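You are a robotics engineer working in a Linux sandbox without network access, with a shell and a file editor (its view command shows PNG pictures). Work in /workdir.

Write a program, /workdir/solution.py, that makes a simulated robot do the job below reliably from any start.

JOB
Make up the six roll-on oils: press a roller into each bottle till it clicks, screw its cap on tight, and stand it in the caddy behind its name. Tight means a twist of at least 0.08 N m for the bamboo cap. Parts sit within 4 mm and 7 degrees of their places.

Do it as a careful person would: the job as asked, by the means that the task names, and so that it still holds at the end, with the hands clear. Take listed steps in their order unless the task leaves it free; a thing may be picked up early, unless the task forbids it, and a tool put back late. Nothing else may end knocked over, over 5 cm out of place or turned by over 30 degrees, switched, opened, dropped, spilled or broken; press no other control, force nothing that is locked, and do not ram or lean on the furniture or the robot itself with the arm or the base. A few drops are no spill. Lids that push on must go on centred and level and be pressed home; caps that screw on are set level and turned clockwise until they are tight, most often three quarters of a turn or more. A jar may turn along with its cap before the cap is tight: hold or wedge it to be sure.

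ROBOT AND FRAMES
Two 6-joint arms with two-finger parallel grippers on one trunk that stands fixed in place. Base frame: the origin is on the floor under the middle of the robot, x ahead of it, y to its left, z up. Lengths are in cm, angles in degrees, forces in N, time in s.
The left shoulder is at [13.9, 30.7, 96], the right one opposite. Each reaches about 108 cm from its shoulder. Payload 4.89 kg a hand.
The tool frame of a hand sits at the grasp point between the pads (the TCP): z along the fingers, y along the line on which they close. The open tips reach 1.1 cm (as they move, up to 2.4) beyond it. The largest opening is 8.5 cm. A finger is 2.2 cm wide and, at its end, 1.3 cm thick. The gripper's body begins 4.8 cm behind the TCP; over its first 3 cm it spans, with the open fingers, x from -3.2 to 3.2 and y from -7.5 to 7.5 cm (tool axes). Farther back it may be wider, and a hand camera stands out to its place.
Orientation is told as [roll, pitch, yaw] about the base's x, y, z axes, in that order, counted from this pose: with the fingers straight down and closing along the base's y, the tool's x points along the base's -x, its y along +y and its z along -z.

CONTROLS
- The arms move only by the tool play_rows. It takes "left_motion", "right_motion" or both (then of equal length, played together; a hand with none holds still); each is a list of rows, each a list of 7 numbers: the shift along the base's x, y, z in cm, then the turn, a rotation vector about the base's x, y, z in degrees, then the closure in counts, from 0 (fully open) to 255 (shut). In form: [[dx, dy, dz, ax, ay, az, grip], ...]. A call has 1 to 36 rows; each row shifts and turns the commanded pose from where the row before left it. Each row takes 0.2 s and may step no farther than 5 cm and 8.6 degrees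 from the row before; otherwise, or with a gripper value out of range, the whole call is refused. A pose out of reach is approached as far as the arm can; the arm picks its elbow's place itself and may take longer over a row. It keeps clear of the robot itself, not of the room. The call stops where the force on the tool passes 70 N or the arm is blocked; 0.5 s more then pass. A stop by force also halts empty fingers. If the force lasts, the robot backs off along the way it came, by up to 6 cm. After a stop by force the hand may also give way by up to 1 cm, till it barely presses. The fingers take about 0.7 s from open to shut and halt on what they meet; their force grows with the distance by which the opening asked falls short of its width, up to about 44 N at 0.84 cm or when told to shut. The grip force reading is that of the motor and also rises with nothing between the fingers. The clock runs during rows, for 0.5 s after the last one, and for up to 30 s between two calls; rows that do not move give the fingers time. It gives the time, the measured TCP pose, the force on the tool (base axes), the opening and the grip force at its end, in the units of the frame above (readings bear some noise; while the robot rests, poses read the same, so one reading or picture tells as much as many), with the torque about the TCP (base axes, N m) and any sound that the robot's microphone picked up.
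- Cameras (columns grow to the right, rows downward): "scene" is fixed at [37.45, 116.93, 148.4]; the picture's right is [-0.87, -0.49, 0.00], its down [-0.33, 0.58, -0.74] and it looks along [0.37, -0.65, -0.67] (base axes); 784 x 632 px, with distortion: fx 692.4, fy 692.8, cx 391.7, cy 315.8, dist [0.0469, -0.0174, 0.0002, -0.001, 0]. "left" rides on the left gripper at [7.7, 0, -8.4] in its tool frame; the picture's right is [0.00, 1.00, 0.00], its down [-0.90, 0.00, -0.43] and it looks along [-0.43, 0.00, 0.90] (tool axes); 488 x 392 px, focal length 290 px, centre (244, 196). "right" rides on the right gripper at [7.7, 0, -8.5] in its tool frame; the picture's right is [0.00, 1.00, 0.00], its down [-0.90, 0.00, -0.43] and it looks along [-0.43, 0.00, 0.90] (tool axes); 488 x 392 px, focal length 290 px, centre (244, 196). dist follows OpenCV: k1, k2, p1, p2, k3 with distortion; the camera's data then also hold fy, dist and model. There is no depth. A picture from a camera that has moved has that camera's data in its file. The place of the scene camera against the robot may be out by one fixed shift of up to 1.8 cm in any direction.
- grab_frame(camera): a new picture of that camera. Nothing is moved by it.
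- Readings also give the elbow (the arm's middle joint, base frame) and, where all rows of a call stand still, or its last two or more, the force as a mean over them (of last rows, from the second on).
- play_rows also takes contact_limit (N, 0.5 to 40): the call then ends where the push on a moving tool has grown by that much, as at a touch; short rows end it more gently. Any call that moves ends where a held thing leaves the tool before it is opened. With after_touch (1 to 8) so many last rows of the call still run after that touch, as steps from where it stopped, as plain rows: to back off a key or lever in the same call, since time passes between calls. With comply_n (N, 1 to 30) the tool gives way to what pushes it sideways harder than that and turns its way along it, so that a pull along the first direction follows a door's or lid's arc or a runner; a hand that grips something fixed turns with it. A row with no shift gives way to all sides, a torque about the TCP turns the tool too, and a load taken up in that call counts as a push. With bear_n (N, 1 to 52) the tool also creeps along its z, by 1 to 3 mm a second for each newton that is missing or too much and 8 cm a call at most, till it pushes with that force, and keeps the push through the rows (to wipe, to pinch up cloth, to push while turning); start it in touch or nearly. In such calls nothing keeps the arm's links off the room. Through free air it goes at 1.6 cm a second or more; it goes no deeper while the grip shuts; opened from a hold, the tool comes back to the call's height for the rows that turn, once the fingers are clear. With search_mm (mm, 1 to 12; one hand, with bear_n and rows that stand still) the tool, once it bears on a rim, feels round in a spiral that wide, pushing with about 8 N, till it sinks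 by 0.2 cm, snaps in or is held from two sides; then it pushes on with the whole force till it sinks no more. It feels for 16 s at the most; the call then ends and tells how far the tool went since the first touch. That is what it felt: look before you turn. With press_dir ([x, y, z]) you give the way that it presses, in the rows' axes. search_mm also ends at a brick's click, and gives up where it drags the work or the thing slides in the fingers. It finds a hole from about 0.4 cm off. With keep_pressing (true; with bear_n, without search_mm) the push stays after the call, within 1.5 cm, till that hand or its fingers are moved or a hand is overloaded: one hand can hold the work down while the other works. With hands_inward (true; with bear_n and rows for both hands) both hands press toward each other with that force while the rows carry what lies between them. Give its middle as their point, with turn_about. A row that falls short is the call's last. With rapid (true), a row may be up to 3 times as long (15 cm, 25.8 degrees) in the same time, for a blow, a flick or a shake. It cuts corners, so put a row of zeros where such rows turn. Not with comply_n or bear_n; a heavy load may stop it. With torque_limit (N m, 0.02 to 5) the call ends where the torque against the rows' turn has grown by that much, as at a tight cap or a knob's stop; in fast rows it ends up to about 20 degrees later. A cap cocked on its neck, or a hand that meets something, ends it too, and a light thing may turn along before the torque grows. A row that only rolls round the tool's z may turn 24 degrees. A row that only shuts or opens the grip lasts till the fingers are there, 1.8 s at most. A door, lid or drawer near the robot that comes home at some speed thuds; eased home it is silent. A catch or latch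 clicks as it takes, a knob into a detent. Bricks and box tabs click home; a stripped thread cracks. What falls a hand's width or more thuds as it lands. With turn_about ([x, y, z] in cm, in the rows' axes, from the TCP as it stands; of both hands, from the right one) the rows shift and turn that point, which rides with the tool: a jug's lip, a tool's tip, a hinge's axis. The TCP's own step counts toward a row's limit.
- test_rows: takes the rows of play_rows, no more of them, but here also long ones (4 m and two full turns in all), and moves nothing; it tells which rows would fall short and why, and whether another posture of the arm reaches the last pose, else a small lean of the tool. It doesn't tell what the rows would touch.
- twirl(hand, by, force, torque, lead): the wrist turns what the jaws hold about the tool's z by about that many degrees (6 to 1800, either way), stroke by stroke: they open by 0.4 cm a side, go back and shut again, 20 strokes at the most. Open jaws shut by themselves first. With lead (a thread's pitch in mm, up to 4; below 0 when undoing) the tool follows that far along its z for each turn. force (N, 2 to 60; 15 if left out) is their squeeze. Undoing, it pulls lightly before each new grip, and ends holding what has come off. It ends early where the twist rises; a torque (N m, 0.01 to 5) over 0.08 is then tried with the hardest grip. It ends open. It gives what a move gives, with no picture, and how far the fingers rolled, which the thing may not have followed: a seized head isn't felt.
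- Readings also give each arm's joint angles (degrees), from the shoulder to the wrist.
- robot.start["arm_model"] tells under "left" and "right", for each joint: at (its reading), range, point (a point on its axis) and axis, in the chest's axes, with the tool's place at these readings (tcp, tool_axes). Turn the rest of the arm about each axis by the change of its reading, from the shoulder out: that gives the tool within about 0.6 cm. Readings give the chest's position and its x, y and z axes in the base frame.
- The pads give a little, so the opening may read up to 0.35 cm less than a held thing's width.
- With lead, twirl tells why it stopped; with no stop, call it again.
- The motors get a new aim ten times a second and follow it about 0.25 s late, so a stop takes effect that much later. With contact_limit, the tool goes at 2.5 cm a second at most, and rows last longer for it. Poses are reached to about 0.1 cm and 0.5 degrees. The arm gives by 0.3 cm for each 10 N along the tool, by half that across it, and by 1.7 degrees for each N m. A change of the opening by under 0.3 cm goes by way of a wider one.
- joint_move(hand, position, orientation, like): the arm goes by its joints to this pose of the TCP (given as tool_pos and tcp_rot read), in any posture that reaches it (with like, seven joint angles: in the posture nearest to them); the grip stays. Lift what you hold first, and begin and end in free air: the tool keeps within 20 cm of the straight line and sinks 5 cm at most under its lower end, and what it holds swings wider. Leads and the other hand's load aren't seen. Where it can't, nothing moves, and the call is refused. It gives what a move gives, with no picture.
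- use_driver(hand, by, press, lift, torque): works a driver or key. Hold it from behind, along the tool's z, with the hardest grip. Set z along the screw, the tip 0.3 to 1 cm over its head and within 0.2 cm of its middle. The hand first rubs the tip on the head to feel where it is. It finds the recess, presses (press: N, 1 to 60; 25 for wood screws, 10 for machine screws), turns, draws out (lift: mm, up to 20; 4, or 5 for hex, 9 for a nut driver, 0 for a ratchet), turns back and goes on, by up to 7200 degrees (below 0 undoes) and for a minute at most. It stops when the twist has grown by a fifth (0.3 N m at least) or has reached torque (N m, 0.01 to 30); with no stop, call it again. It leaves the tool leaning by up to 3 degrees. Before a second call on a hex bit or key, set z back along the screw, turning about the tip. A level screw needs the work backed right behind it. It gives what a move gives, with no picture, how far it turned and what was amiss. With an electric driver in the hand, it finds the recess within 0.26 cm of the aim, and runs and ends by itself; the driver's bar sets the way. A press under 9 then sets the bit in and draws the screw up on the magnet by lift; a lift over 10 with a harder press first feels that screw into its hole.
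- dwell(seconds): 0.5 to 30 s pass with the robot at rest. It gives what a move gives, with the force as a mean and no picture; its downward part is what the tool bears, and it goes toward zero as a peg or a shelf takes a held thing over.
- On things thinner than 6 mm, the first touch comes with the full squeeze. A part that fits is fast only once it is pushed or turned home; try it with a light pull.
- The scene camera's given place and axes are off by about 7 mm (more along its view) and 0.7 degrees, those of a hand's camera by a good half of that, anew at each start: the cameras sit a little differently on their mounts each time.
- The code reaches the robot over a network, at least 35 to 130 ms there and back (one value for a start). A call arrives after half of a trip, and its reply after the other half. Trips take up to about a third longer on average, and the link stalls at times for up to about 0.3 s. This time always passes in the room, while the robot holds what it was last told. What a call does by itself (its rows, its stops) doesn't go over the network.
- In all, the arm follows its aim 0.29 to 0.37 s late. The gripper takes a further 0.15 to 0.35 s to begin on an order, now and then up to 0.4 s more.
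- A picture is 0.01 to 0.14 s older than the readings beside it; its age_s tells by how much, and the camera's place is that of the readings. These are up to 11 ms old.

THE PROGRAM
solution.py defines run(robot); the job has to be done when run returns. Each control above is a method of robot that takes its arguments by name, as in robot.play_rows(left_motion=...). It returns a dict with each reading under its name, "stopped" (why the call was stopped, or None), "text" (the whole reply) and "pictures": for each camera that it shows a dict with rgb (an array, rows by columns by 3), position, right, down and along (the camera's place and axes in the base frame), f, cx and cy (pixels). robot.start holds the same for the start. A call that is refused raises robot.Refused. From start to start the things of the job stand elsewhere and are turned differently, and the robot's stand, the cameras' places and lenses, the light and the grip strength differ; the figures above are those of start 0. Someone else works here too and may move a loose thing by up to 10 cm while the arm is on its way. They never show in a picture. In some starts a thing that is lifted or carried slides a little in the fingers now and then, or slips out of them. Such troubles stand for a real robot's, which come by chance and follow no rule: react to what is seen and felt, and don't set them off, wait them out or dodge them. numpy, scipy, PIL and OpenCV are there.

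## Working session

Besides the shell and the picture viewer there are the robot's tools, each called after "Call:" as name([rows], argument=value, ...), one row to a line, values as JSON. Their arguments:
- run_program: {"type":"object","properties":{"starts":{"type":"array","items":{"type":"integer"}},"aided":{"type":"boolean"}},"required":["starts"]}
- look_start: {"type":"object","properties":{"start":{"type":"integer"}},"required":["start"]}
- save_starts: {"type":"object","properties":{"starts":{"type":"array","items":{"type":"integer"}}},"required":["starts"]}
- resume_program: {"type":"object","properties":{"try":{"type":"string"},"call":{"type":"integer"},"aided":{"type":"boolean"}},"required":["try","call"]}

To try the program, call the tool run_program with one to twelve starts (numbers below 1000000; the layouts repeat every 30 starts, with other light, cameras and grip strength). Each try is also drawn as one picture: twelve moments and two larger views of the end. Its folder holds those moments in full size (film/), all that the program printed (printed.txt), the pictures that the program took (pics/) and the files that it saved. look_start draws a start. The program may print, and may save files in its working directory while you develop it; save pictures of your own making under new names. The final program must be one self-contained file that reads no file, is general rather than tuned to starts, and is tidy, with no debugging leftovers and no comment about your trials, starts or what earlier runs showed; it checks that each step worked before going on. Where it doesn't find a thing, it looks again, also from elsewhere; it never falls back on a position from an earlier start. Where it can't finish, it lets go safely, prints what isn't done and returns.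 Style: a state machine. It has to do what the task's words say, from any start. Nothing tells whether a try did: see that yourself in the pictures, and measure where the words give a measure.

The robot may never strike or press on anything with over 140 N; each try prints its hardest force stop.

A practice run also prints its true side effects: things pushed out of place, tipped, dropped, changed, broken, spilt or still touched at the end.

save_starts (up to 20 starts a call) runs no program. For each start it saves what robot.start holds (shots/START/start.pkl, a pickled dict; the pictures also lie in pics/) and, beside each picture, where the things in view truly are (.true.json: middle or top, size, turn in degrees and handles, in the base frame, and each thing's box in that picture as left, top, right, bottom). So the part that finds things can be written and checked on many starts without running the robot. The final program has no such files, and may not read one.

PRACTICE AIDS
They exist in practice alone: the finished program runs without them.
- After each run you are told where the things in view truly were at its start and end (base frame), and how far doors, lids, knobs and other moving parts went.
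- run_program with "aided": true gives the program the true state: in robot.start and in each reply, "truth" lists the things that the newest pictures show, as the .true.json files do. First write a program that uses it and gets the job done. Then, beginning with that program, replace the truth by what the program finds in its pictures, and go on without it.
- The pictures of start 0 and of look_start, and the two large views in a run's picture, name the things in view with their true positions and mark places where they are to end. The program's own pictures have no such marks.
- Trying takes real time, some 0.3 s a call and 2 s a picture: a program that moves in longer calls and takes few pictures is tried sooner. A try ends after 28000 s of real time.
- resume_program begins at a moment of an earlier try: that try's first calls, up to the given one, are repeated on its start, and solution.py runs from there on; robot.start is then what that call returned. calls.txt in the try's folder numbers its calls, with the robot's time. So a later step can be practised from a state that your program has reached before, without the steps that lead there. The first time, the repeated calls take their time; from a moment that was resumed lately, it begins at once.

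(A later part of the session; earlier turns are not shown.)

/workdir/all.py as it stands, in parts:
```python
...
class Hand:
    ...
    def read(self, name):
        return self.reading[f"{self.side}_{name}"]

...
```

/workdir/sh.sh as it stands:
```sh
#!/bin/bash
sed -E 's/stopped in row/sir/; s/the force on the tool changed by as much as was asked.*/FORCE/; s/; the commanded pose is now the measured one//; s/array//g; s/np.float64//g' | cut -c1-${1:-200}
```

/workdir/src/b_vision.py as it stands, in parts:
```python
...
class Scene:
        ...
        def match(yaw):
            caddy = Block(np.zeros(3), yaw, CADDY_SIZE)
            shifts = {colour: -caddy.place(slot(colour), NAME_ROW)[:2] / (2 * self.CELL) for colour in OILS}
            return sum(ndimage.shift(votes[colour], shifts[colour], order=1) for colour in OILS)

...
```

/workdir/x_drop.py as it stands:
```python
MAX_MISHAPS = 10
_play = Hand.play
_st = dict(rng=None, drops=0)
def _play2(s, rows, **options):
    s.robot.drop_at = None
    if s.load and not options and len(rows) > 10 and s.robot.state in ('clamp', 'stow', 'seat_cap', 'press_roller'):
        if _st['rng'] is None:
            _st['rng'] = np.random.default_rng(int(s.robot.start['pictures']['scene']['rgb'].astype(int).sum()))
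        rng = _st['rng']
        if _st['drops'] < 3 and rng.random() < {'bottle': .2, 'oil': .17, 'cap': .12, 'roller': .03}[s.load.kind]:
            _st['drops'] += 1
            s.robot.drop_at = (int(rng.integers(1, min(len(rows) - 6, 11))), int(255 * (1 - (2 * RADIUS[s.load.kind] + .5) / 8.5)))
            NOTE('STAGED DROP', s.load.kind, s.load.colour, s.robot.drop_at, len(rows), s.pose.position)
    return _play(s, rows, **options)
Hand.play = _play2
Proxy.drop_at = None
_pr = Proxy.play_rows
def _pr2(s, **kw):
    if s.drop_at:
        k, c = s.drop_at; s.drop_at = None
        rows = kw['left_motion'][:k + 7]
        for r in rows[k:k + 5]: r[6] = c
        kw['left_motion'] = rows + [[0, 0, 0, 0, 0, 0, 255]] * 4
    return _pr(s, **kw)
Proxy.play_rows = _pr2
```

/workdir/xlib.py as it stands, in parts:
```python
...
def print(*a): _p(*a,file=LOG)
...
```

Call:
run_program(starts=[71,72,73,74,75,76,77,78,79,90,91,92], aided=true)

```text
start 71: the program ran to its end; ended at 2464 s after 1036 calls; force stops 0; side effects: none; picture: runs/019_start71/film.png
truly, at the start (base frame, cm): walnut oil caddy middle [94.4, 50.4, 75.6], turned -88.0 degrees; red roll-on bottle middle [81.1, 55.8, 77.7], turned -62.0 degrees; orange roll-on bottle middle [70.0, 62.8, 77.7], turned -150.0 degrees; yellow roll-on bottle middle [76.1, 44.6, 77.7], turned 170.0 degrees; green roll-on bottle middle [68.9, 41.0, 77.7], turned -51.0 degrees; blue roll-on bottle middle [74.7, 49.9, 77.7], turned -118.0 degrees; purple roll-on bottle middle [76.5, 63.2, 77.7], turned -77.0 degrees; roller insert middle [80.6, 68.5, 75.1], turned 41.0 degrees; bamboo cap middle [83.9, 35.5, 75.6], turned -91.0 degrees; roller insert middle [66.8, 52.8, 75.1], turned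 -42.0 degrees; bamboo cap middle [72.5, 30.5, 75.6], turned -66.0 degrees; roller insert middle [64.6, 96.0, 75.1], turned -107.0 degrees; bamboo cap middle [85.9, 10.1, 75.6], turned 10.0 degrees; roller insert middle [70.2, 67.8, 75.1], turned -14.0 degrees; bamboo cap middle [91.2, 27.4, 75.6], turned -68.0 degrees; roller insert middle [81.1, 92.5, 75.1], turned -108.0 degrees
truly, at the end (base frame, cm): walnut oil caddy middle [94.4, 50.4, 75.6], turned -88.0 degrees; red roll-on bottle middle [95.1, 64.5, 78.7], turned 133.0 degrees; orange roll-on bottle middle [95.2, 58.9, 78.7], turned -106.0 degrees; yellow roll-on bottle middle [95.4, 53.2, 78.7], turned -12.0 degrees; green roll-on bottle middle [95.7, 47.6, 78.7], turned -1.0 degrees; blue roll-on bottle middle [95.9, 42.1, 78.7], turned -59.0 degrees; purple roll-on bottle middle [96.1, 36.4, 78.7], turned -152.0 degrees; bamboo cap middle [96.1, 36.4, 82.8], turned -16.0 degrees; bamboo cap middle [95.7, 47.6, 82.8], turned 23.0 degrees; bamboo cap middle [95.2, 58.9, 82.8], turned 174.0 degrees; bamboo cap middle [95.1, 64.5, 82.9], turned 107.0 degrees; bamboo cap middle [95.4, 53.2, 82.8], turned -38.0 degrees; bamboo cap middle [95.9, 42.1, 82.8], turned 128.0 degrees; roller holder middle [75.5, 80.5, 74.9], turned -90.0 degrees
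CLAMP: the bottle is no longer in the fingers.
SCREW_CAP: the cap didn't take its thread.
CLAMP: the bottle is no longer in the fingers.
CLAMP: the bottle is no longer in the fingers.
6 of 6 oils are made up and stand in the caddy.

start 72: the program ran to its end; ended at 2631 s after 1067 calls; force stops 0; side effects: none; picture: runs/019_start72/film.png
truly, at the start (base frame, cm): walnut oil caddy middle [90.5, 48.4, 75.6], turned -93.0 degrees; red roll-on bottle middle [81.0, 51.1, 77.7], turned -53.0 degrees; orange roll-on bottle middle [64.6, 50.2, 77.7], turned -81.0 degrees; yellow roll-on bottle middle [79.9, 42.5, 77.7], turned -90.0 degrees; green roll-on bottle middle [69.4, 43.7, 77.7], turned -52.0 degrees; blue roll-on bottle middle [75.3, 55.9, 77.7], turned -75.0 degrees; purple roll-on bottle middle [81.3, 60.1, 77.7], turned 22.0 degrees; roller insert middle [90.8, 71.0, 75.1], turned 118.0 degrees; bamboo cap middle [64.3, 36.3, 75.6], turned -85.0 degrees; roller insert middle [64.7, 55.9, 75.1], turned 20.0 degrees; bamboo cap middle [85.0, 22.5, 75.6], turned -61.0 degrees; roller insert middle [91.8, 97.5, 75.1], turned -133.0 degrees; bamboo cap middle [69.5, 21.5, 75.6], turned 61.0 degrees; roller insert middle [70.8, 58.1, 75.1], turned -82.0 degrees; bamboo cap middle [81.3, 31.7, 75.6], turned -99.0 degrees; roller insert middle [68.1, 69.2, 75.1], turned 97.0 degrees
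truly, at the end (base frame, cm): walnut oil caddy middle [90.5, 48.4, 75.6], turned -93.0 degrees; red roll-on bottle middle [92.6, 62.4, 78.7], turned -109.0 degrees; orange roll-on bottle middle [92.3, 56.8, 78.7], turned -99.0 degrees; yellow roll-on bottle middle [92.0, 51.2, 78.7], turned -88.0 degrees; green roll-on bottle middle [91.6, 45.6, 78.7], turned -42.0 degrees; blue roll-on bottle middle [91.3, 40.0, 78.7], turned -155.0 degrees; purple roll-on bottle middle [90.9, 34.5, 78.7], turned -79.0 degrees; bamboo cap middle [92.3, 56.8, 82.8], turned -2.0 degrees; bamboo cap middle [90.9, 34.5, 82.8], turned 12.0 degrees; bamboo cap middle [92.6, 62.4, 82.8], turned 141.0 degrees; bamboo cap middle [91.6, 45.6, 82.8], turned -21.0 degrees; bamboo cap middle [92.0, 51.2, 82.8], turned -4.0 degrees; bamboo cap middle [91.3, 40.0, 82.8], turned -33.0 degrees; roller holder middle [75.5, 80.5, 74.9], turned -90.0 degrees
PRESS_ROLLER: the left fingers didn't close on the roller.
CLAMP: the bottle is no longer in the fingers.
CLAMP: the bottle is no longer in the fingers.
CLAMP: the bottle is no longer in the fingers.
PRESS_ROLLER: the roller is no longer in the fingers.
6 of 6 oils are made up and stand in the caddy.

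start 73: the program ran to its end; ended at 2137 s after 875 calls; force stops 0; side effects: none; picture: runs/019_start73/film.png
truly, at the start (base frame, cm): walnut oil caddy middle [91.1, 56.7, 75.6], turned -89.0 degrees; red roll-on bottle middle [82.7, 53.7, 77.7], turned -64.0 degrees; orange roll-on bottle middle [75.6, 67.6, 77.7], turned -77.0 degrees; yellow roll-on bottle middle [75.4, 46.4, 77.7], turned -5.0 degrees; green roll-on bottle middle [71.1, 41.9, 77.7], turned -94.0 degrees; blue roll-on bottle middle [75.9, 55.5, 77.7], turned -62.0 degrees; purple roll-on bottle middle [81.2, 65.1, 77.7], turned -45.0 degrees; roller insert middle [68.8, 69.3, 75.1], turned 46.0 degrees; bamboo cap middle [65.2, 40.8, 75.6], turned -59.0 degrees; roller insert middle [84.4, 78.9, 75.1], turned -41.0 degrees; bamboo cap middle [68.9, 35.2, 75.6], turned -94.0 degrees; roller insert middle [66.8, 94.6, 75.1], turned -30.0 degrees; bamboo cap middle [83.1, 17.1, 75.6], turned -180.0 degrees; roller insert middle [83.9, 75.0, 75.1], turned -78.0 degrees; bamboo cap middle [85.9, 29.6, 75.6], turned -53.0 degrees; roller insert middle [64.6, 82.7, 75.1], turned -51.0 degrees
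truly, at the end (base frame, cm): walnut oil caddy middle [91.2, 56.7, 75.6], turned -89.0 degrees; red roll-on bottle middle [92.1, 70.7, 78.7], turned -50.0 degrees; orange roll-on bottle middle [92.2, 65.2, 78.7], turned -41.0 degrees; yellow roll-on bottle middle [92.3, 59.6, 78.7], turned 13.0 degrees; green roll-on bottle middle [92.4, 53.9, 78.7], turned -49.0 degrees; blue roll-on bottle middle [92.6, 48.4, 78.7], turned -174.0 degrees; purple roll-on bottle middle [92.7, 42.8, 78.7], turned -18.0 degrees; bamboo cap middle [92.7, 42.8, 82.8], turned 55.0 degrees; bamboo cap middle [92.3, 59.6, 82.8], turned -31.0 degrees; bamboo cap middle [92.4, 53.9, 82.8], turned -24.0 degrees; bamboo cap middle [92.1, 70.7, 82.8], turned 21.0 degrees; bamboo cap middle [92.2, 65.2, 82.8], turned 59.0 degrees; bamboo cap middle [92.6, 48.4, 82.8], turned 51.0 degrees; roller holder middle [75.5, 80.5, 74.9], turned -90.0 degrees
CLAMP: the bottle is no longer in the fingers.
CLAMP: the bottle is no longer in the fingers.
STOW: the oil is no longer in the fingers.
CLAMP: the bottle is no longer in the fingers.
6 of 6 oils are made up and stand in the caddy.

start 74: the program ran to its end; ended at 2137 s after 848 calls; force stops 0; side effects: none; picture: runs/019_start74/film.png
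truly, at the start (base frame, cm): walnut oil caddy middle [89.6, 49.8, 75.6], turned -83.0 degrees; red roll-on bottle middle [75.4, 51.1, 77.7], turned -93.0 degrees; orange roll-on bottle middle [71.0, 63.2, 77.7], turned 135.0 degrees; yellow roll-on bottle middle [74.1, 41.0, 77.7], turned -4.0 degrees; green roll-on bottle middle [68.2, 45.6, 77.7], turned -105.0 degrees; blue roll-on bottle middle [80.3, 45.6, 77.7], turned -89.0 degrees; purple roll-on bottle middle [74.8, 58.3, 77.7], turned -171.0 degrees; roller insert middle [94.2, 71.3, 75.1], turned -67.0 degrees; bamboo cap middle [68.6, 37.4, 75.6], turned -90.0 degrees; roller insert middle [66.2, 59.6, 75.1], turned -19.0 degrees; bamboo cap middle [68.6, 27.3, 75.6], turned -89.0 degrees; roller insert middle [63.3, 78.6, 75.1], turned -7.0 degrees; bamboo cap middle [83.7, 10.8, 75.6], turned -79.0 degrees; roller insert middle [70.5, 57.7, 75.1], turned 29.0 degrees; bamboo cap middle [75.2, 31.9, 75.6], turned -90.0 degrees; roller insert middle [83.0, 82.7, 75.1], turned -88.0 degrees
truly, at the end (base frame, cm): walnut oil caddy middle [89.6, 49.8, 75.6], turned -83.0 degrees; red roll-on bottle middle [89.1, 64.0, 78.7], turned -76.0 degrees; orange roll-on bottle middle [89.8, 58.4, 78.7], turned 178.0 degrees; yellow roll-on bottle middle [90.4, 52.8, 78.7], turned 0.0 degrees; green roll-on bottle middle [91.1, 47.3, 78.7], turned -47.0 degrees; blue roll-on bottle middle [91.8, 41.7, 78.7], turned 163.0 degrees; purple roll-on bottle middle [92.4, 36.1, 78.7], turned 154.0 degrees; bamboo cap middle [90.4, 52.8, 82.8], turned -27.0 degrees; bamboo cap middle [89.8, 58.4, 82.8], turned 60.0 degrees; bamboo cap middle [91.1, 47.3, 82.8], turned 84.0 degrees; bamboo cap middle [91.8, 41.7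, 82.8], turned -31.0 degrees; bamboo cap middle [92.4, 36.1, 82.8], turned 60.0 degrees; bamboo cap middle [89.1, 64.0, 82.8], turned 114.0 degrees; roller holder middle [75.5, 80.5, 74.9], turned -90.0 degrees
SEAT_CAP: the cap is no longer in the fingers.
STOW: the oil is no longer in the fingers.
CLAMP: the oil is no longer in the fingers.
6 of 6 oils are made up and stand in the caddy.

start 75: the program ran to its end; ended at 2181 s after 920 calls; force stops 0; side effects: none; picture: runs/019_start75/film.png
truly, at the start (base frame, cm): walnut oil caddy middle [93.1, 48.5, 75.6], turned -108.0 degrees; red roll-on bottle middle [80.7, 54.0, 77.7], turned -61.0 degrees; orange roll-on bottle middle [69.0, 62.3, 77.7], turned -121.0 degrees; yellow roll-on bottle middle [76.6, 38.3, 77.7], turned -30.0 degrees; green roll-on bottle middle [68.9, 37.6, 77.7], turned 31.0 degrees; blue roll-on bottle middle [65.4, 47.3, 77.7], turned -97.0 degrees; purple roll-on bottle middle [77.0, 61.3, 77.7], turned -93.0 degrees; roller insert middle [83.9, 72.7, 75.1], turned 173.0 degrees; bamboo cap middle [70.6, 32.1, 75.6], turned -116.0 degrees; roller insert middle [90.0, 83.2, 75.1], turned -177.0 degrees; bamboo cap middle [67.3, 20.2, 75.6], turned -163.0 degrees; roller insert middle [62.8, 71.6, 75.1], turned -123.0 degrees; bamboo cap middle [63.4, 29.5, 75.6], turned -61.0 degrees; roller insert middle [80.3, 66.6, 75.1], turned -94.0 degrees; bamboo cap middle [79.6, 32.3, 75.6], turned -61.0 degrees; roller insert middle [65.2, 67.5, 75.1], turned 116.0 degrees
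truly, at the end (base frame, cm): walnut oil caddy middle [93.1, 48.5, 75.6], turned -108.0 degrees; red roll-on bottle middle [98.5, 61.5, 78.7], turned -43.0 degrees; orange roll-on bottle middle [96.8, 56.1, 78.7], turned -91.0 degrees; yellow roll-on bottle middle [95.2, 50.7, 78.7], turned -30.0 degrees; green roll-on bottle middle [93.4, 45.4, 78.7], turned 56.0 degrees; blue roll-on bottle middle [91.7, 40.1, 78.7], turned -79.0 degrees; purple roll-on bottle middle [90.1, 34.7, 78.7], turned -170.0 degrees; bamboo cap middle [93.4, 45.4, 82.9], turned 10.0 degrees; bamboo cap middle [91.7, 40.1, 82.9], turned -58.0 degrees; bamboo cap middle [96.8, 56.1, 82.8], turned 60.0 degrees; bamboo cap middle [95.2, 50.7, 82.8], turned 106.0 degrees; bamboo cap middle [98.5, 61.5, 82.9], turned -80.0 degrees; bamboo cap middle [90.1, 34.7, 82.8], turned -31.0 degrees; roller holder middle [75.5, 80.5, 74.9], turned -90.0 degrees; tall bamboo frame middle [84.2, -18.0, 75.5], turned 180.0 degrees
STOW: the oil drags.
CLAMP: the bottle is no longer in the fingers.
CLAMP: the bottle is no longer in the fingers.
CLAMP: the bottle is no longer in the fingers.
6 of 6 oils are made up and stand in the caddy.

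start 76: the program ran to its end; ended at 1692 s after 675 calls; force stops 0; side effects: none; picture: runs/019_start76/film.png
truly, at the start (base frame, cm): walnut oil caddy middle [90.1, 48.6, 75.6], turned -88.0 degrees; red roll-on bottle middle [78.0, 55.9, 77.7], turned 140.0 degrees; orange roll-on bottle middle [78.6, 67.4, 77.7], turned -118.0 degrees; yellow roll-on bottle middle [80.5, 41.4, 77.7], turned 107.0 degrees; green roll-on bottle middle [74.8, 45.2, 77.7], turned 167.0 degrees; blue roll-on bottle middle [67.7, 45.6, 77.7], turned -114.0 degrees; purple roll-on bottle middle [77.8, 60.5, 77.7], turned -90.0 degrees; roller insert middle [82.0, 50.6, 75.1], turned 23.0 degrees; bamboo cap middle [73.2, 31.3, 75.6], turned -82.0 degrees; roller insert middle [98.0, 70.4, 75.1], turned 20.0 degrees; bamboo cap middle [84.0, 16.1, 75.6], turned -101.0 degrees; roller insert middle [71.2, 97.4, 75.1], turned 144.0 degrees; bamboo cap middle [81.9, 9.1, 75.6], turned -18.0 degrees; roller insert middle [84.1, 80.2, 75.1], turned 1.0 degrees; bamboo cap middle [89.3, 23.6, 75.6], turned -123.0 degrees; roller insert middle [82.4, 56.6, 75.1], turned -84.0 degrees
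truly, at the end (base frame, cm): walnut oil caddy middle [90.1, 48.6, 75.6], turned -88.0 degrees; red roll-on bottle middle [90.7, 62.7, 78.7], turned 124.0 degrees; orange roll-on bottle middle [90.9, 57.1, 78.7], turned -88.0 degrees; yellow roll-on bottle middle [91.1, 51.4, 78.7], turned 107.0 degrees; green roll-on bottle middle [91.4, 45.9, 78.7], turned -150.0 degrees; blue roll-on bottle middle [91.6, 40.3, 78.7], turned -52.0 degrees; purple roll-on bottle middle [91.9, 34.6, 78.7], turned -149.0 degrees; bamboo cap middle [91.9, 34.6, 82.8], turned 0.0 degrees; bamboo cap middle [91.4, 45.9, 82.8], turned 76.0 degrees; bamboo cap middle [91.6, 40.3, 82.8], turned 149.0 degrees; bamboo cap middle [91.1, 51.4, 82.8], turned -33.0 degrees; bamboo cap middle [90.9, 57.1, 82.8], turned 59.0 degrees; bamboo cap middle [90.7, 62.7, 82.9], turned 62.0 degrees; roller holder middle [75.5, 80.5, 74.9], turned -90.0 degrees
SEAT_CAP: the cap is no longer in the fingers.
6 of 6 oils are made up and stand in the caddy.

start 77: the program ran to its end; ended at 4689 s after 1886 calls; force stops 0; side effects: ro roller1 on the floor; picture: runs/019_start77/film.png
truly, at the start (base frame, cm): walnut oil caddy middle [89.7, 48.0, 75.6], turned -89.0 degrees; red roll-on bottle middle [74.5, 47.9, 77.7], turned -85.0 degrees; orange roll-on bottle middle [80.7, 68.9, 77.7], turned -150.0 degrees; yellow roll-on bottle middle [79.5, 47.4, 77.7], turned -27.0 degrees; green roll-on bottle middle [69.8, 35.2, 77.7], turned -88.0 degrees; blue roll-on bottle middle [68.1, 50.9, 77.7], turned 159.0 degrees; purple roll-on bottle middle [74.1, 63.9, 77.7], turned 126.0 degrees; roller insert middle [73.8, 69.2, 75.1], turned -142.0 degrees; bamboo cap middle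 [74.9, 36.9, 75.6], turned -84.0 degrees; roller insert middle [75.9, 57.8, 75.1], turned 41.0 degrees; bamboo cap middle [66.0, 23.8, 75.6], turned -116.0 degrees; roller insert middle [64.7, 62.0, 75.1], turned 123.0 degrees; bamboo cap middle [71.3, 14.0, 75.6], turned -68.0 degrees; roller insert middle [100.5, 61.5, 75.1], turned 166.0 degrees; bamboo cap middle [81.9, 36.3, 75.6], turned 87.0 degrees; roller insert middle [65.6, 75.7, 75.1], turned -76.0 degrees
truly, at the end (base frame, cm): walnut oil caddy middle [89.7, 48.0, 75.6], turned -89.0 degrees; red roll-on bottle middle [74.5, 47.9, 77.7], turned -85.0 degrees; orange roll-on bottle middle [80.9, 52.3, 75.3], turned -145.0 degrees; yellow roll-on bottle middle [80.0, 44.0, 77.7], turned -41.0 degrees; green roll-on bottle middle [69.8, 35.2, 77.7], turned -88.0 degrees; blue roll-on bottle middle [68.1, 50.9, 77.7], turned 159.0 degrees; purple roll-on bottle middle [74.1, 63.9, 77.7], turned 126.0 degrees; roller insert middle [73.8, 69.2, 75.1], turned -142.0 degrees; bamboo cap middle [74.9, 36.9, 75.6], turned -84.0 degrees; bamboo cap middle [66.0, 23.8, 75.6], turned -116.0 degrees; roller insert middle [64.7, 62.0, 75.1], turned 123.0 degrees; bamboo cap middle [71.3, 14.0, 75.6], turned -68.0 degrees; roller insert middle [100.5, 61.5, 75.1], turned 166.0 degrees; bamboo cap middle [81.9, 36.3, 75.6], turned 87.0 degrees; bamboo cap middle [83.1, 25.5, 75.6], turned -92.0 degrees; roller insert middle [74.1, 26.0, 75.1], turned -129.0 degrees
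CLAMP: the bottle is no longer in the fingers.
Not done for the red oil: roller, cap and caddy.
Not done for the orange oil: roller, cap and caddy.
Not done for the yellow oil: roller, cap and caddy.
Not done for the green oil: roller, cap and caddy.
Not done for the blue oil: roller, cap and caddy.
Not done for the purple oil: roller, cap and caddy.
0 of 6 oils are made up and stand in the caddy.

start 78: the program ran to its end; ended at 2291 s after 877 calls; force stops 0; side effects: none; picture: runs/019_start78/film.png
truly, at the start (base frame, cm): walnut oil caddy middle [88.7, 50.6, 75.6], turned -89.0 degrees; red roll-on bottle middle [76.8, 52.3, 77.7], turned -38.0 degrees; orange roll-on bottle middle [69.2, 67.3, 77.7], turned -74.0 degrees; yellow roll-on bottle middle [78.5, 45.9, 77.7], turned -168.0 degrees; green roll-on bottle middle [71.6, 47.5, 77.7], turned 136.0 degrees; blue roll-on bottle middle [65.8, 48.0, 77.7], turned -103.0 degrees; purple roll-on bottle middle [72.9, 57.4, 77.7], turned -68.0 degrees; roller insert middle [93.4, 73.7, 75.1], turned -27.0 degrees; bamboo cap middle [66.9, 30.8, 75.6], turned -24.0 degrees; roller insert middle [83.5, 78.4, 75.1], turned -178.0 degrees; bamboo cap middle [72.2, 24.2, 75.6], turned -103.0 degrees; roller insert middle [98.2, 59.2, 75.1], turned 32.0 degrees; bamboo cap middle [77.3, 12.1, 75.6], turned -123.0 degrees; roller insert middle [74.5, 66.4, 75.1], turned -176.0 degrees; bamboo cap middle [69.2, 41.6, 75.6], turned -127.0 degrees; roller insert middle [87.0, 77.0, 75.1], turned 152.0 degrees
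truly, at the end (base frame, cm): walnut oil caddy middle [88.5, 50.6, 75.6], turned -89.0 degrees; red roll-on bottle middle [89.5, 64.7, 78.7], turned -46.0 degrees; orange roll-on bottle middle [89.5, 59.0, 78.7], turned -40.0 degrees; yellow roll-on bottle middle [89.6, 53.6, 78.7], turned -72.0 degrees; green roll-on bottle middle [89.7, 47.9, 78.7], turned -174.0 degrees; blue roll-on bottle middle [89.9, 42.4, 78.7], turned -58.0 degrees; purple roll-on bottle middle [90.1, 36.7, 78.7], turned -99.0 degrees; bamboo cap middle [89.5, 59.0, 82.8], turned 96.0 degrees; bamboo cap middle [89.7, 47.9, 82.8], turned 51.0 degrees; bamboo cap middle [89.9, 42.4, 82.8], turned 28.0 degrees; bamboo cap middle [89.5, 64.7, 82.8], turned -137.0 degrees; bamboo cap middle [89.6, 53.6, 82.8], turned 48.0 degrees; bamboo cap middle [90.1, 36.7, 82.8], turned -28.0 degrees; roller holder middle [75.5, 80.5, 74.9], turned -90.0 degrees
STOW: the oil is no longer in the fingers.
CLAMP: the oil is no longer in the fingers.
STOW: the oil is no longer in the fingers.
6 of 6 oils are made up and stand in the caddy.

start 79: the program ran to its end; ended at 1836 s after 720 calls; force stops 0; side effects: none; picture: runs/019_start79/film.png
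truly, at the start (base frame, cm): walnut oil caddy middle [90.0, 52.3, 75.6], turned -90.0 degrees; red roll-on bottle middle [77.2, 53.0, 77.7], turned -32.0 degrees; orange roll-on bottle middle [71.8, 58.2, 77.7], turned -157.0 degrees; yellow roll-on bottle middle [73.1, 48.1, 77.7], turned -84.0 degrees; green roll-on bottle middle [71.3, 39.8, 77.7], turned -87.0 degrees; blue roll-on bottle middle [65.6, 45.5, 77.7], turned -111.0 degrees; purple roll-on bottle middle [78.7, 62.1, 77.7], turned -88.0 degrees; roller insert middle [96.5, 74.6, 75.1], turned 142.0 degrees; bamboo cap middle [83.6, 25.2, 75.6], turned -121.0 degrees; roller insert middle [76.7, 58.1, 75.1], turned -21.0 degrees; bamboo cap middle [73.1, 26.5, 75.6], turned -69.0 degrees; roller insert middle [81.9, 56.7, 75.1], turned 164.0 degrees; bamboo cap middle [83.8, 9.9, 75.6], turned -100.0 degrees; roller insert middle [76.2, 66.6, 75.1], turned -19.0 degrees; bamboo cap middle [76.4, 42.0, 75.6], turned -124.0 degrees; roller insert middle [97.7, 65.5, 75.1], turned 152.0 degrees
truly, at the end (base frame, cm): walnut oil caddy middle [90.0, 52.3, 75.6], turned -90.0 degrees; red roll-on bottle middle [91.2, 66.3, 78.7], turned -46.0 degrees; orange roll-on bottle middle [91.3, 60.8, 78.7], turned -130.0 degrees; yellow roll-on bottle middle [91.1, 55.2, 78.7], turned -85.0 degrees; green roll-on bottle middle [91.1, 49.5, 78.7], turned -42.0 degrees; blue roll-on bottle middle [91.1, 43.9, 78.7], turned -65.0 degrees; purple roll-on bottle middle [91.2, 38.2, 78.7], turned -121.0 degrees; bamboo cap middle [91.1, 55.2, 82.8], turned 13.0 degrees; bamboo cap middle [91.3, 60.8, 82.8], turned 60.0 degrees; bamboo cap middle [91.2, 66.3, 82.8], turned 52.0 degrees; bamboo cap middle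 [91.2, 38.2, 82.8], turned -34.0 degrees; bamboo cap middle [91.1, 49.5, 82.8], turned 34.0 degrees; bamboo cap middle [91.1, 43.9, 82.8], turned 51.0 degrees; roller holder middle [75.5, 80.5, 74.9], turned -90.0 degrees
PRESS_ROLLER: the roller is no longer in the fingers.
6 of 6 oils are made up and stand in the caddy.

start 90: the program ran to its end; ended at 1987 s after 799 calls; force stops 0; side effects: none; picture: runs/019_start90/film.png
truly, at the start (base frame, cm): walnut oil caddy middle [91.2, 49.1, 75.6], turned -76.0 degrees; red roll-on bottle middle [77.2, 55.4, 77.7], turned -46.0 degrees; orange roll-on bottle middle [65.9, 48.5, 77.7], turned 58.0 degrees; yellow roll-on bottle middle [73.1, 47.9, 77.7], turned 28.0 degrees; green roll-on bottle middle [79.8, 41.8, 77.7], turned 107.0 degrees; blue roll-on bottle middle [66.8, 57.6, 77.7], turned -114.0 degrees; purple roll-on bottle middle [75.2, 60.9, 77.7], turned -91.0 degrees; roller insert middle [63.6, 73.8, 75.1], turned -122.0 degrees; bamboo cap middle [72.9, 29.1, 75.6], turned -96.0 degrees; roller insert middle [80.1, 60.6, 75.1], turned 129.0 degrees; bamboo cap middle [67.0, 30.8, 75.6], turned -120.0 degrees; roller insert middle [92.6, 73.6, 75.1], turned 145.0 degrees; bamboo cap middle [73.8, 13.0, 75.6], turned -70.0 degrees; roller insert middle [92.8, 77.1, 75.1], turned -95.0 degrees; bamboo cap middle [67.6, 43.1, 75.6], turned -103.0 degrees; roller insert middle [83.2, 97.0, 75.1], turned 85.0 degrees
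truly, at the end (base frame, cm): walnut oil caddy middle [91.1, 49.1, 75.6], turned -76.0 degrees; red roll-on bottle middle [88.9, 62.9, 78.7], turned -122.0 degrees; orange roll-on bottle middle [90.3, 57.5, 78.7], turned 109.0 degrees; yellow roll-on bottle middle [91.6, 52.1, 78.7], turned -151.0 degrees; green roll-on bottle middle [92.9, 46.5, 78.7], turned 107.0 degrees; blue roll-on bottle middle [94.2, 41.2, 78.7], turned 168.0 degrees; purple roll-on bottle middle [95.5, 35.7, 78.7], turned 141.0 degrees; bamboo cap middle [91.6, 52.1, 82.8], turned -106.0 degrees; bamboo cap middle [90.3, 57.5, 82.8], turned 22.0 degrees; bamboo cap middle [95.5, 35.7, 82.8], turned -56.0 degrees; bamboo cap middle [94.2, 41.2, 82.8], turned -30.0 degrees; bamboo cap middle [92.9, 46.5, 82.8], turned -58.0 degrees; bamboo cap middle [88.9, 62.9, 82.8], turned -45.0 degrees; roller holder middle [75.5, 80.5, 74.9], turned -90.0 degrees; tall bamboo frame middle [84.2, -18.0, 75.5], turned 180.0 degrees
STOW: the oil is no longer in the fingers.
CLAMP: the bottle is no longer in the fingers.
STOW: the oil is no longer in the fingers.
6 of 6 oils are made up and stand in the caddy.

start 91: the program ran to its end; ended at 2105 s after 884 calls; force stops 0; side effects: none; picture: runs/019_start91/film.png
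truly, at the start (base frame, cm): walnut oil caddy middle [93.2, 49.8, 75.6], turned -89.0 degrees; red roll-on bottle middle [83.0, 38.3, 77.7], turned -101.0 degrees; orange roll-on bottle middle [75.3, 69.3, 77.7], turned -91.0 degrees; yellow roll-on bottle middle [76.4, 43.0, 77.7], turned 74.0 degrees; green roll-on bottle middle [75.5, 35.8, 77.7], turned -84.0 degrees; blue roll-on bottle middle [73.6, 49.6, 77.7], turned -78.0 degrees; purple roll-on bottle middle [72.1, 56.0, 77.7], turned -49.0 degrees; roller insert middle [91.7, 71.8, 75.1], turned -22.0 degrees; bamboo cap middle [70.0, 39.4, 75.6], turned -72.0 degrees; roller insert middle [68.3, 60.4, 75.1], turned -44.0 degrees; bamboo cap middle [68.7, 29.7, 75.6], turned -54.0 degrees; roller insert middle [81.1, 51.2, 75.1], turned 96.0 degrees; bamboo cap middle [74.7, 13.1, 75.6], turned 104.0 degrees; roller insert middle [66.1, 87.7, 75.1], turned 47.0 degrees; bamboo cap middle [77.8, 30.3, 75.6], turned -63.0 degrees; roller insert middle [87.5, 74.2, 75.1], turned -26.0 degrees
truly, at the end (base frame, cm): walnut oil caddy middle [93.0, 49.8, 75.6], turned -90.0 degrees; red roll-on bottle middle [94.2, 63.9, 78.7], turned -87.0 degrees; orange roll-on bottle middle [94.3, 58.3, 78.7], turned -94.0 degrees; yellow roll-on bottle middle [94.2, 52.7, 78.7], turned 121.0 degrees; green roll-on bottle middle [94.2, 47.1, 78.7], turned -20.0 degrees; blue roll-on bottle middle [94.2, 41.5, 78.7], turned 155.0 degrees; purple roll-on bottle middle [94.3, 35.9, 78.7], turned -17.0 degrees; bamboo cap middle [94.3, 35.9, 82.8], turned 4.0 degrees; bamboo cap middle [94.3, 58.3, 82.8], turned 95.0 degrees; bamboo cap middle [94.2, 41.5, 82.8], turned 128.0 degrees; bamboo cap middle [94.2, 47.1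, 82.8], turned 33.0 degrees; bamboo cap middle [94.2, 63.9, 82.8], turned 18.0 degrees; bamboo cap middle [94.2, 52.7, 82.8], turned 60.0 degrees; roller holder middle [75.5, 80.5, 74.9], turned -90.0 degrees
CLAMP: the bottle is no longer in the fingers.
CLAMP: the bottle is no longer in the fingers.
STOW: the oil is no longer in the fingers.
6 of 6 oils are made up and stand in the caddy.

start 92: the program ran to its end; ended at 2147 s after 895 calls; force stops 0; side effects: none; picture: runs/019_start92/film.png
truly, at the start (base frame, cm): walnut oil caddy middle [93.1, 49.0, 75.6], turned -106.0 degrees; red roll-on bottle middle [79.4, 56.6, 77.7], turned -61.0 degrees; orange roll-on bottle middle [66.2, 64.6, 77.7], turned 147.0 degrees; yellow roll-on bottle middle [78.4, 43.8, 77.7], turned 108.0 degrees; green roll-on bottle middle [76.6, 37.3, 77.7], turned -55.0 degrees; blue roll-on bottle middle [73.1, 65.5, 77.7], turned -98.0 degrees; purple roll-on bottle middle [78.8, 63.8, 77.7], turned -83.0 degrees; roller insert middle [86.9, 74.7, 75.1], turned -60.0 degrees; bamboo cap middle [67.3, 34.4, 75.6], turned -71.0 degrees; roller insert middle [87.8, 84.9, 75.1], turned -128.0 degrees; bamboo cap middle [66.0, 26.6, 75.6], turned -125.0 degrees; roller insert middle [69.2, 52.1, 75.1], turned -52.0 degrees; bamboo cap middle [68.6, 16.6, 75.6], turned -61.0 degrees; roller insert middle [64.4, 51.8, 75.1], turned 20.0 degrees; bamboo cap middle [75.4, 28.1, 75.6], turned -91.0 degrees; roller insert middle [92.3, 74.8, 75.1], turned -119.0 degrees
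truly, at the end (base frame, cm): walnut oil caddy middle [93.1, 49.0, 75.6], turned -106.0 degrees; red roll-on bottle middle [98.3, 62.1, 78.7], turned -118.0 degrees; orange roll-on bottle middle [96.6, 56.7, 78.7], turned 147.0 degrees; yellow roll-on bottle middle [92.9, 51.2, 80.9], turned 56.0 degrees; green roll-on bottle middle [93.3, 46.0, 78.7], turned -69.0 degrees; blue roll-on bottle middle [91.8, 40.7, 78.7], turned -83.0 degrees; purple roll-on bottle middle [90.3, 35.3, 78.7], turned -122.0 degrees; bamboo cap middle [92.9, 51.2, 85.0], turned 13.0 degrees; bamboo cap middle [90.3, 35.3, 82.8], turned -60.0 degrees; bamboo cap middle [96.6, 56.7, 82.8], turned 59.0 degrees; bamboo cap middle [98.3, 62.1, 82.8], turned -43.0 degrees; bamboo cap middle [93.3, 46.0, 82.8], turned -108.0 degrees; bamboo cap middle [91.8, 40.7, 82.8], turned -2.0 degrees; roller holder middle [75.5, 80.5, 74.9], turned -90.0 degrees
PRESS_ROLLER: the left fingers didn't close on the roller.
CLAMP: the bottle is no longer in the fingers.
STOW: the oil is no longer in the fingers.
STOW: the oil is no longer in the fingers.
Not done for the yellow oil: caddy.
5 of 6 oils are made up and stand in the caddy.
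```

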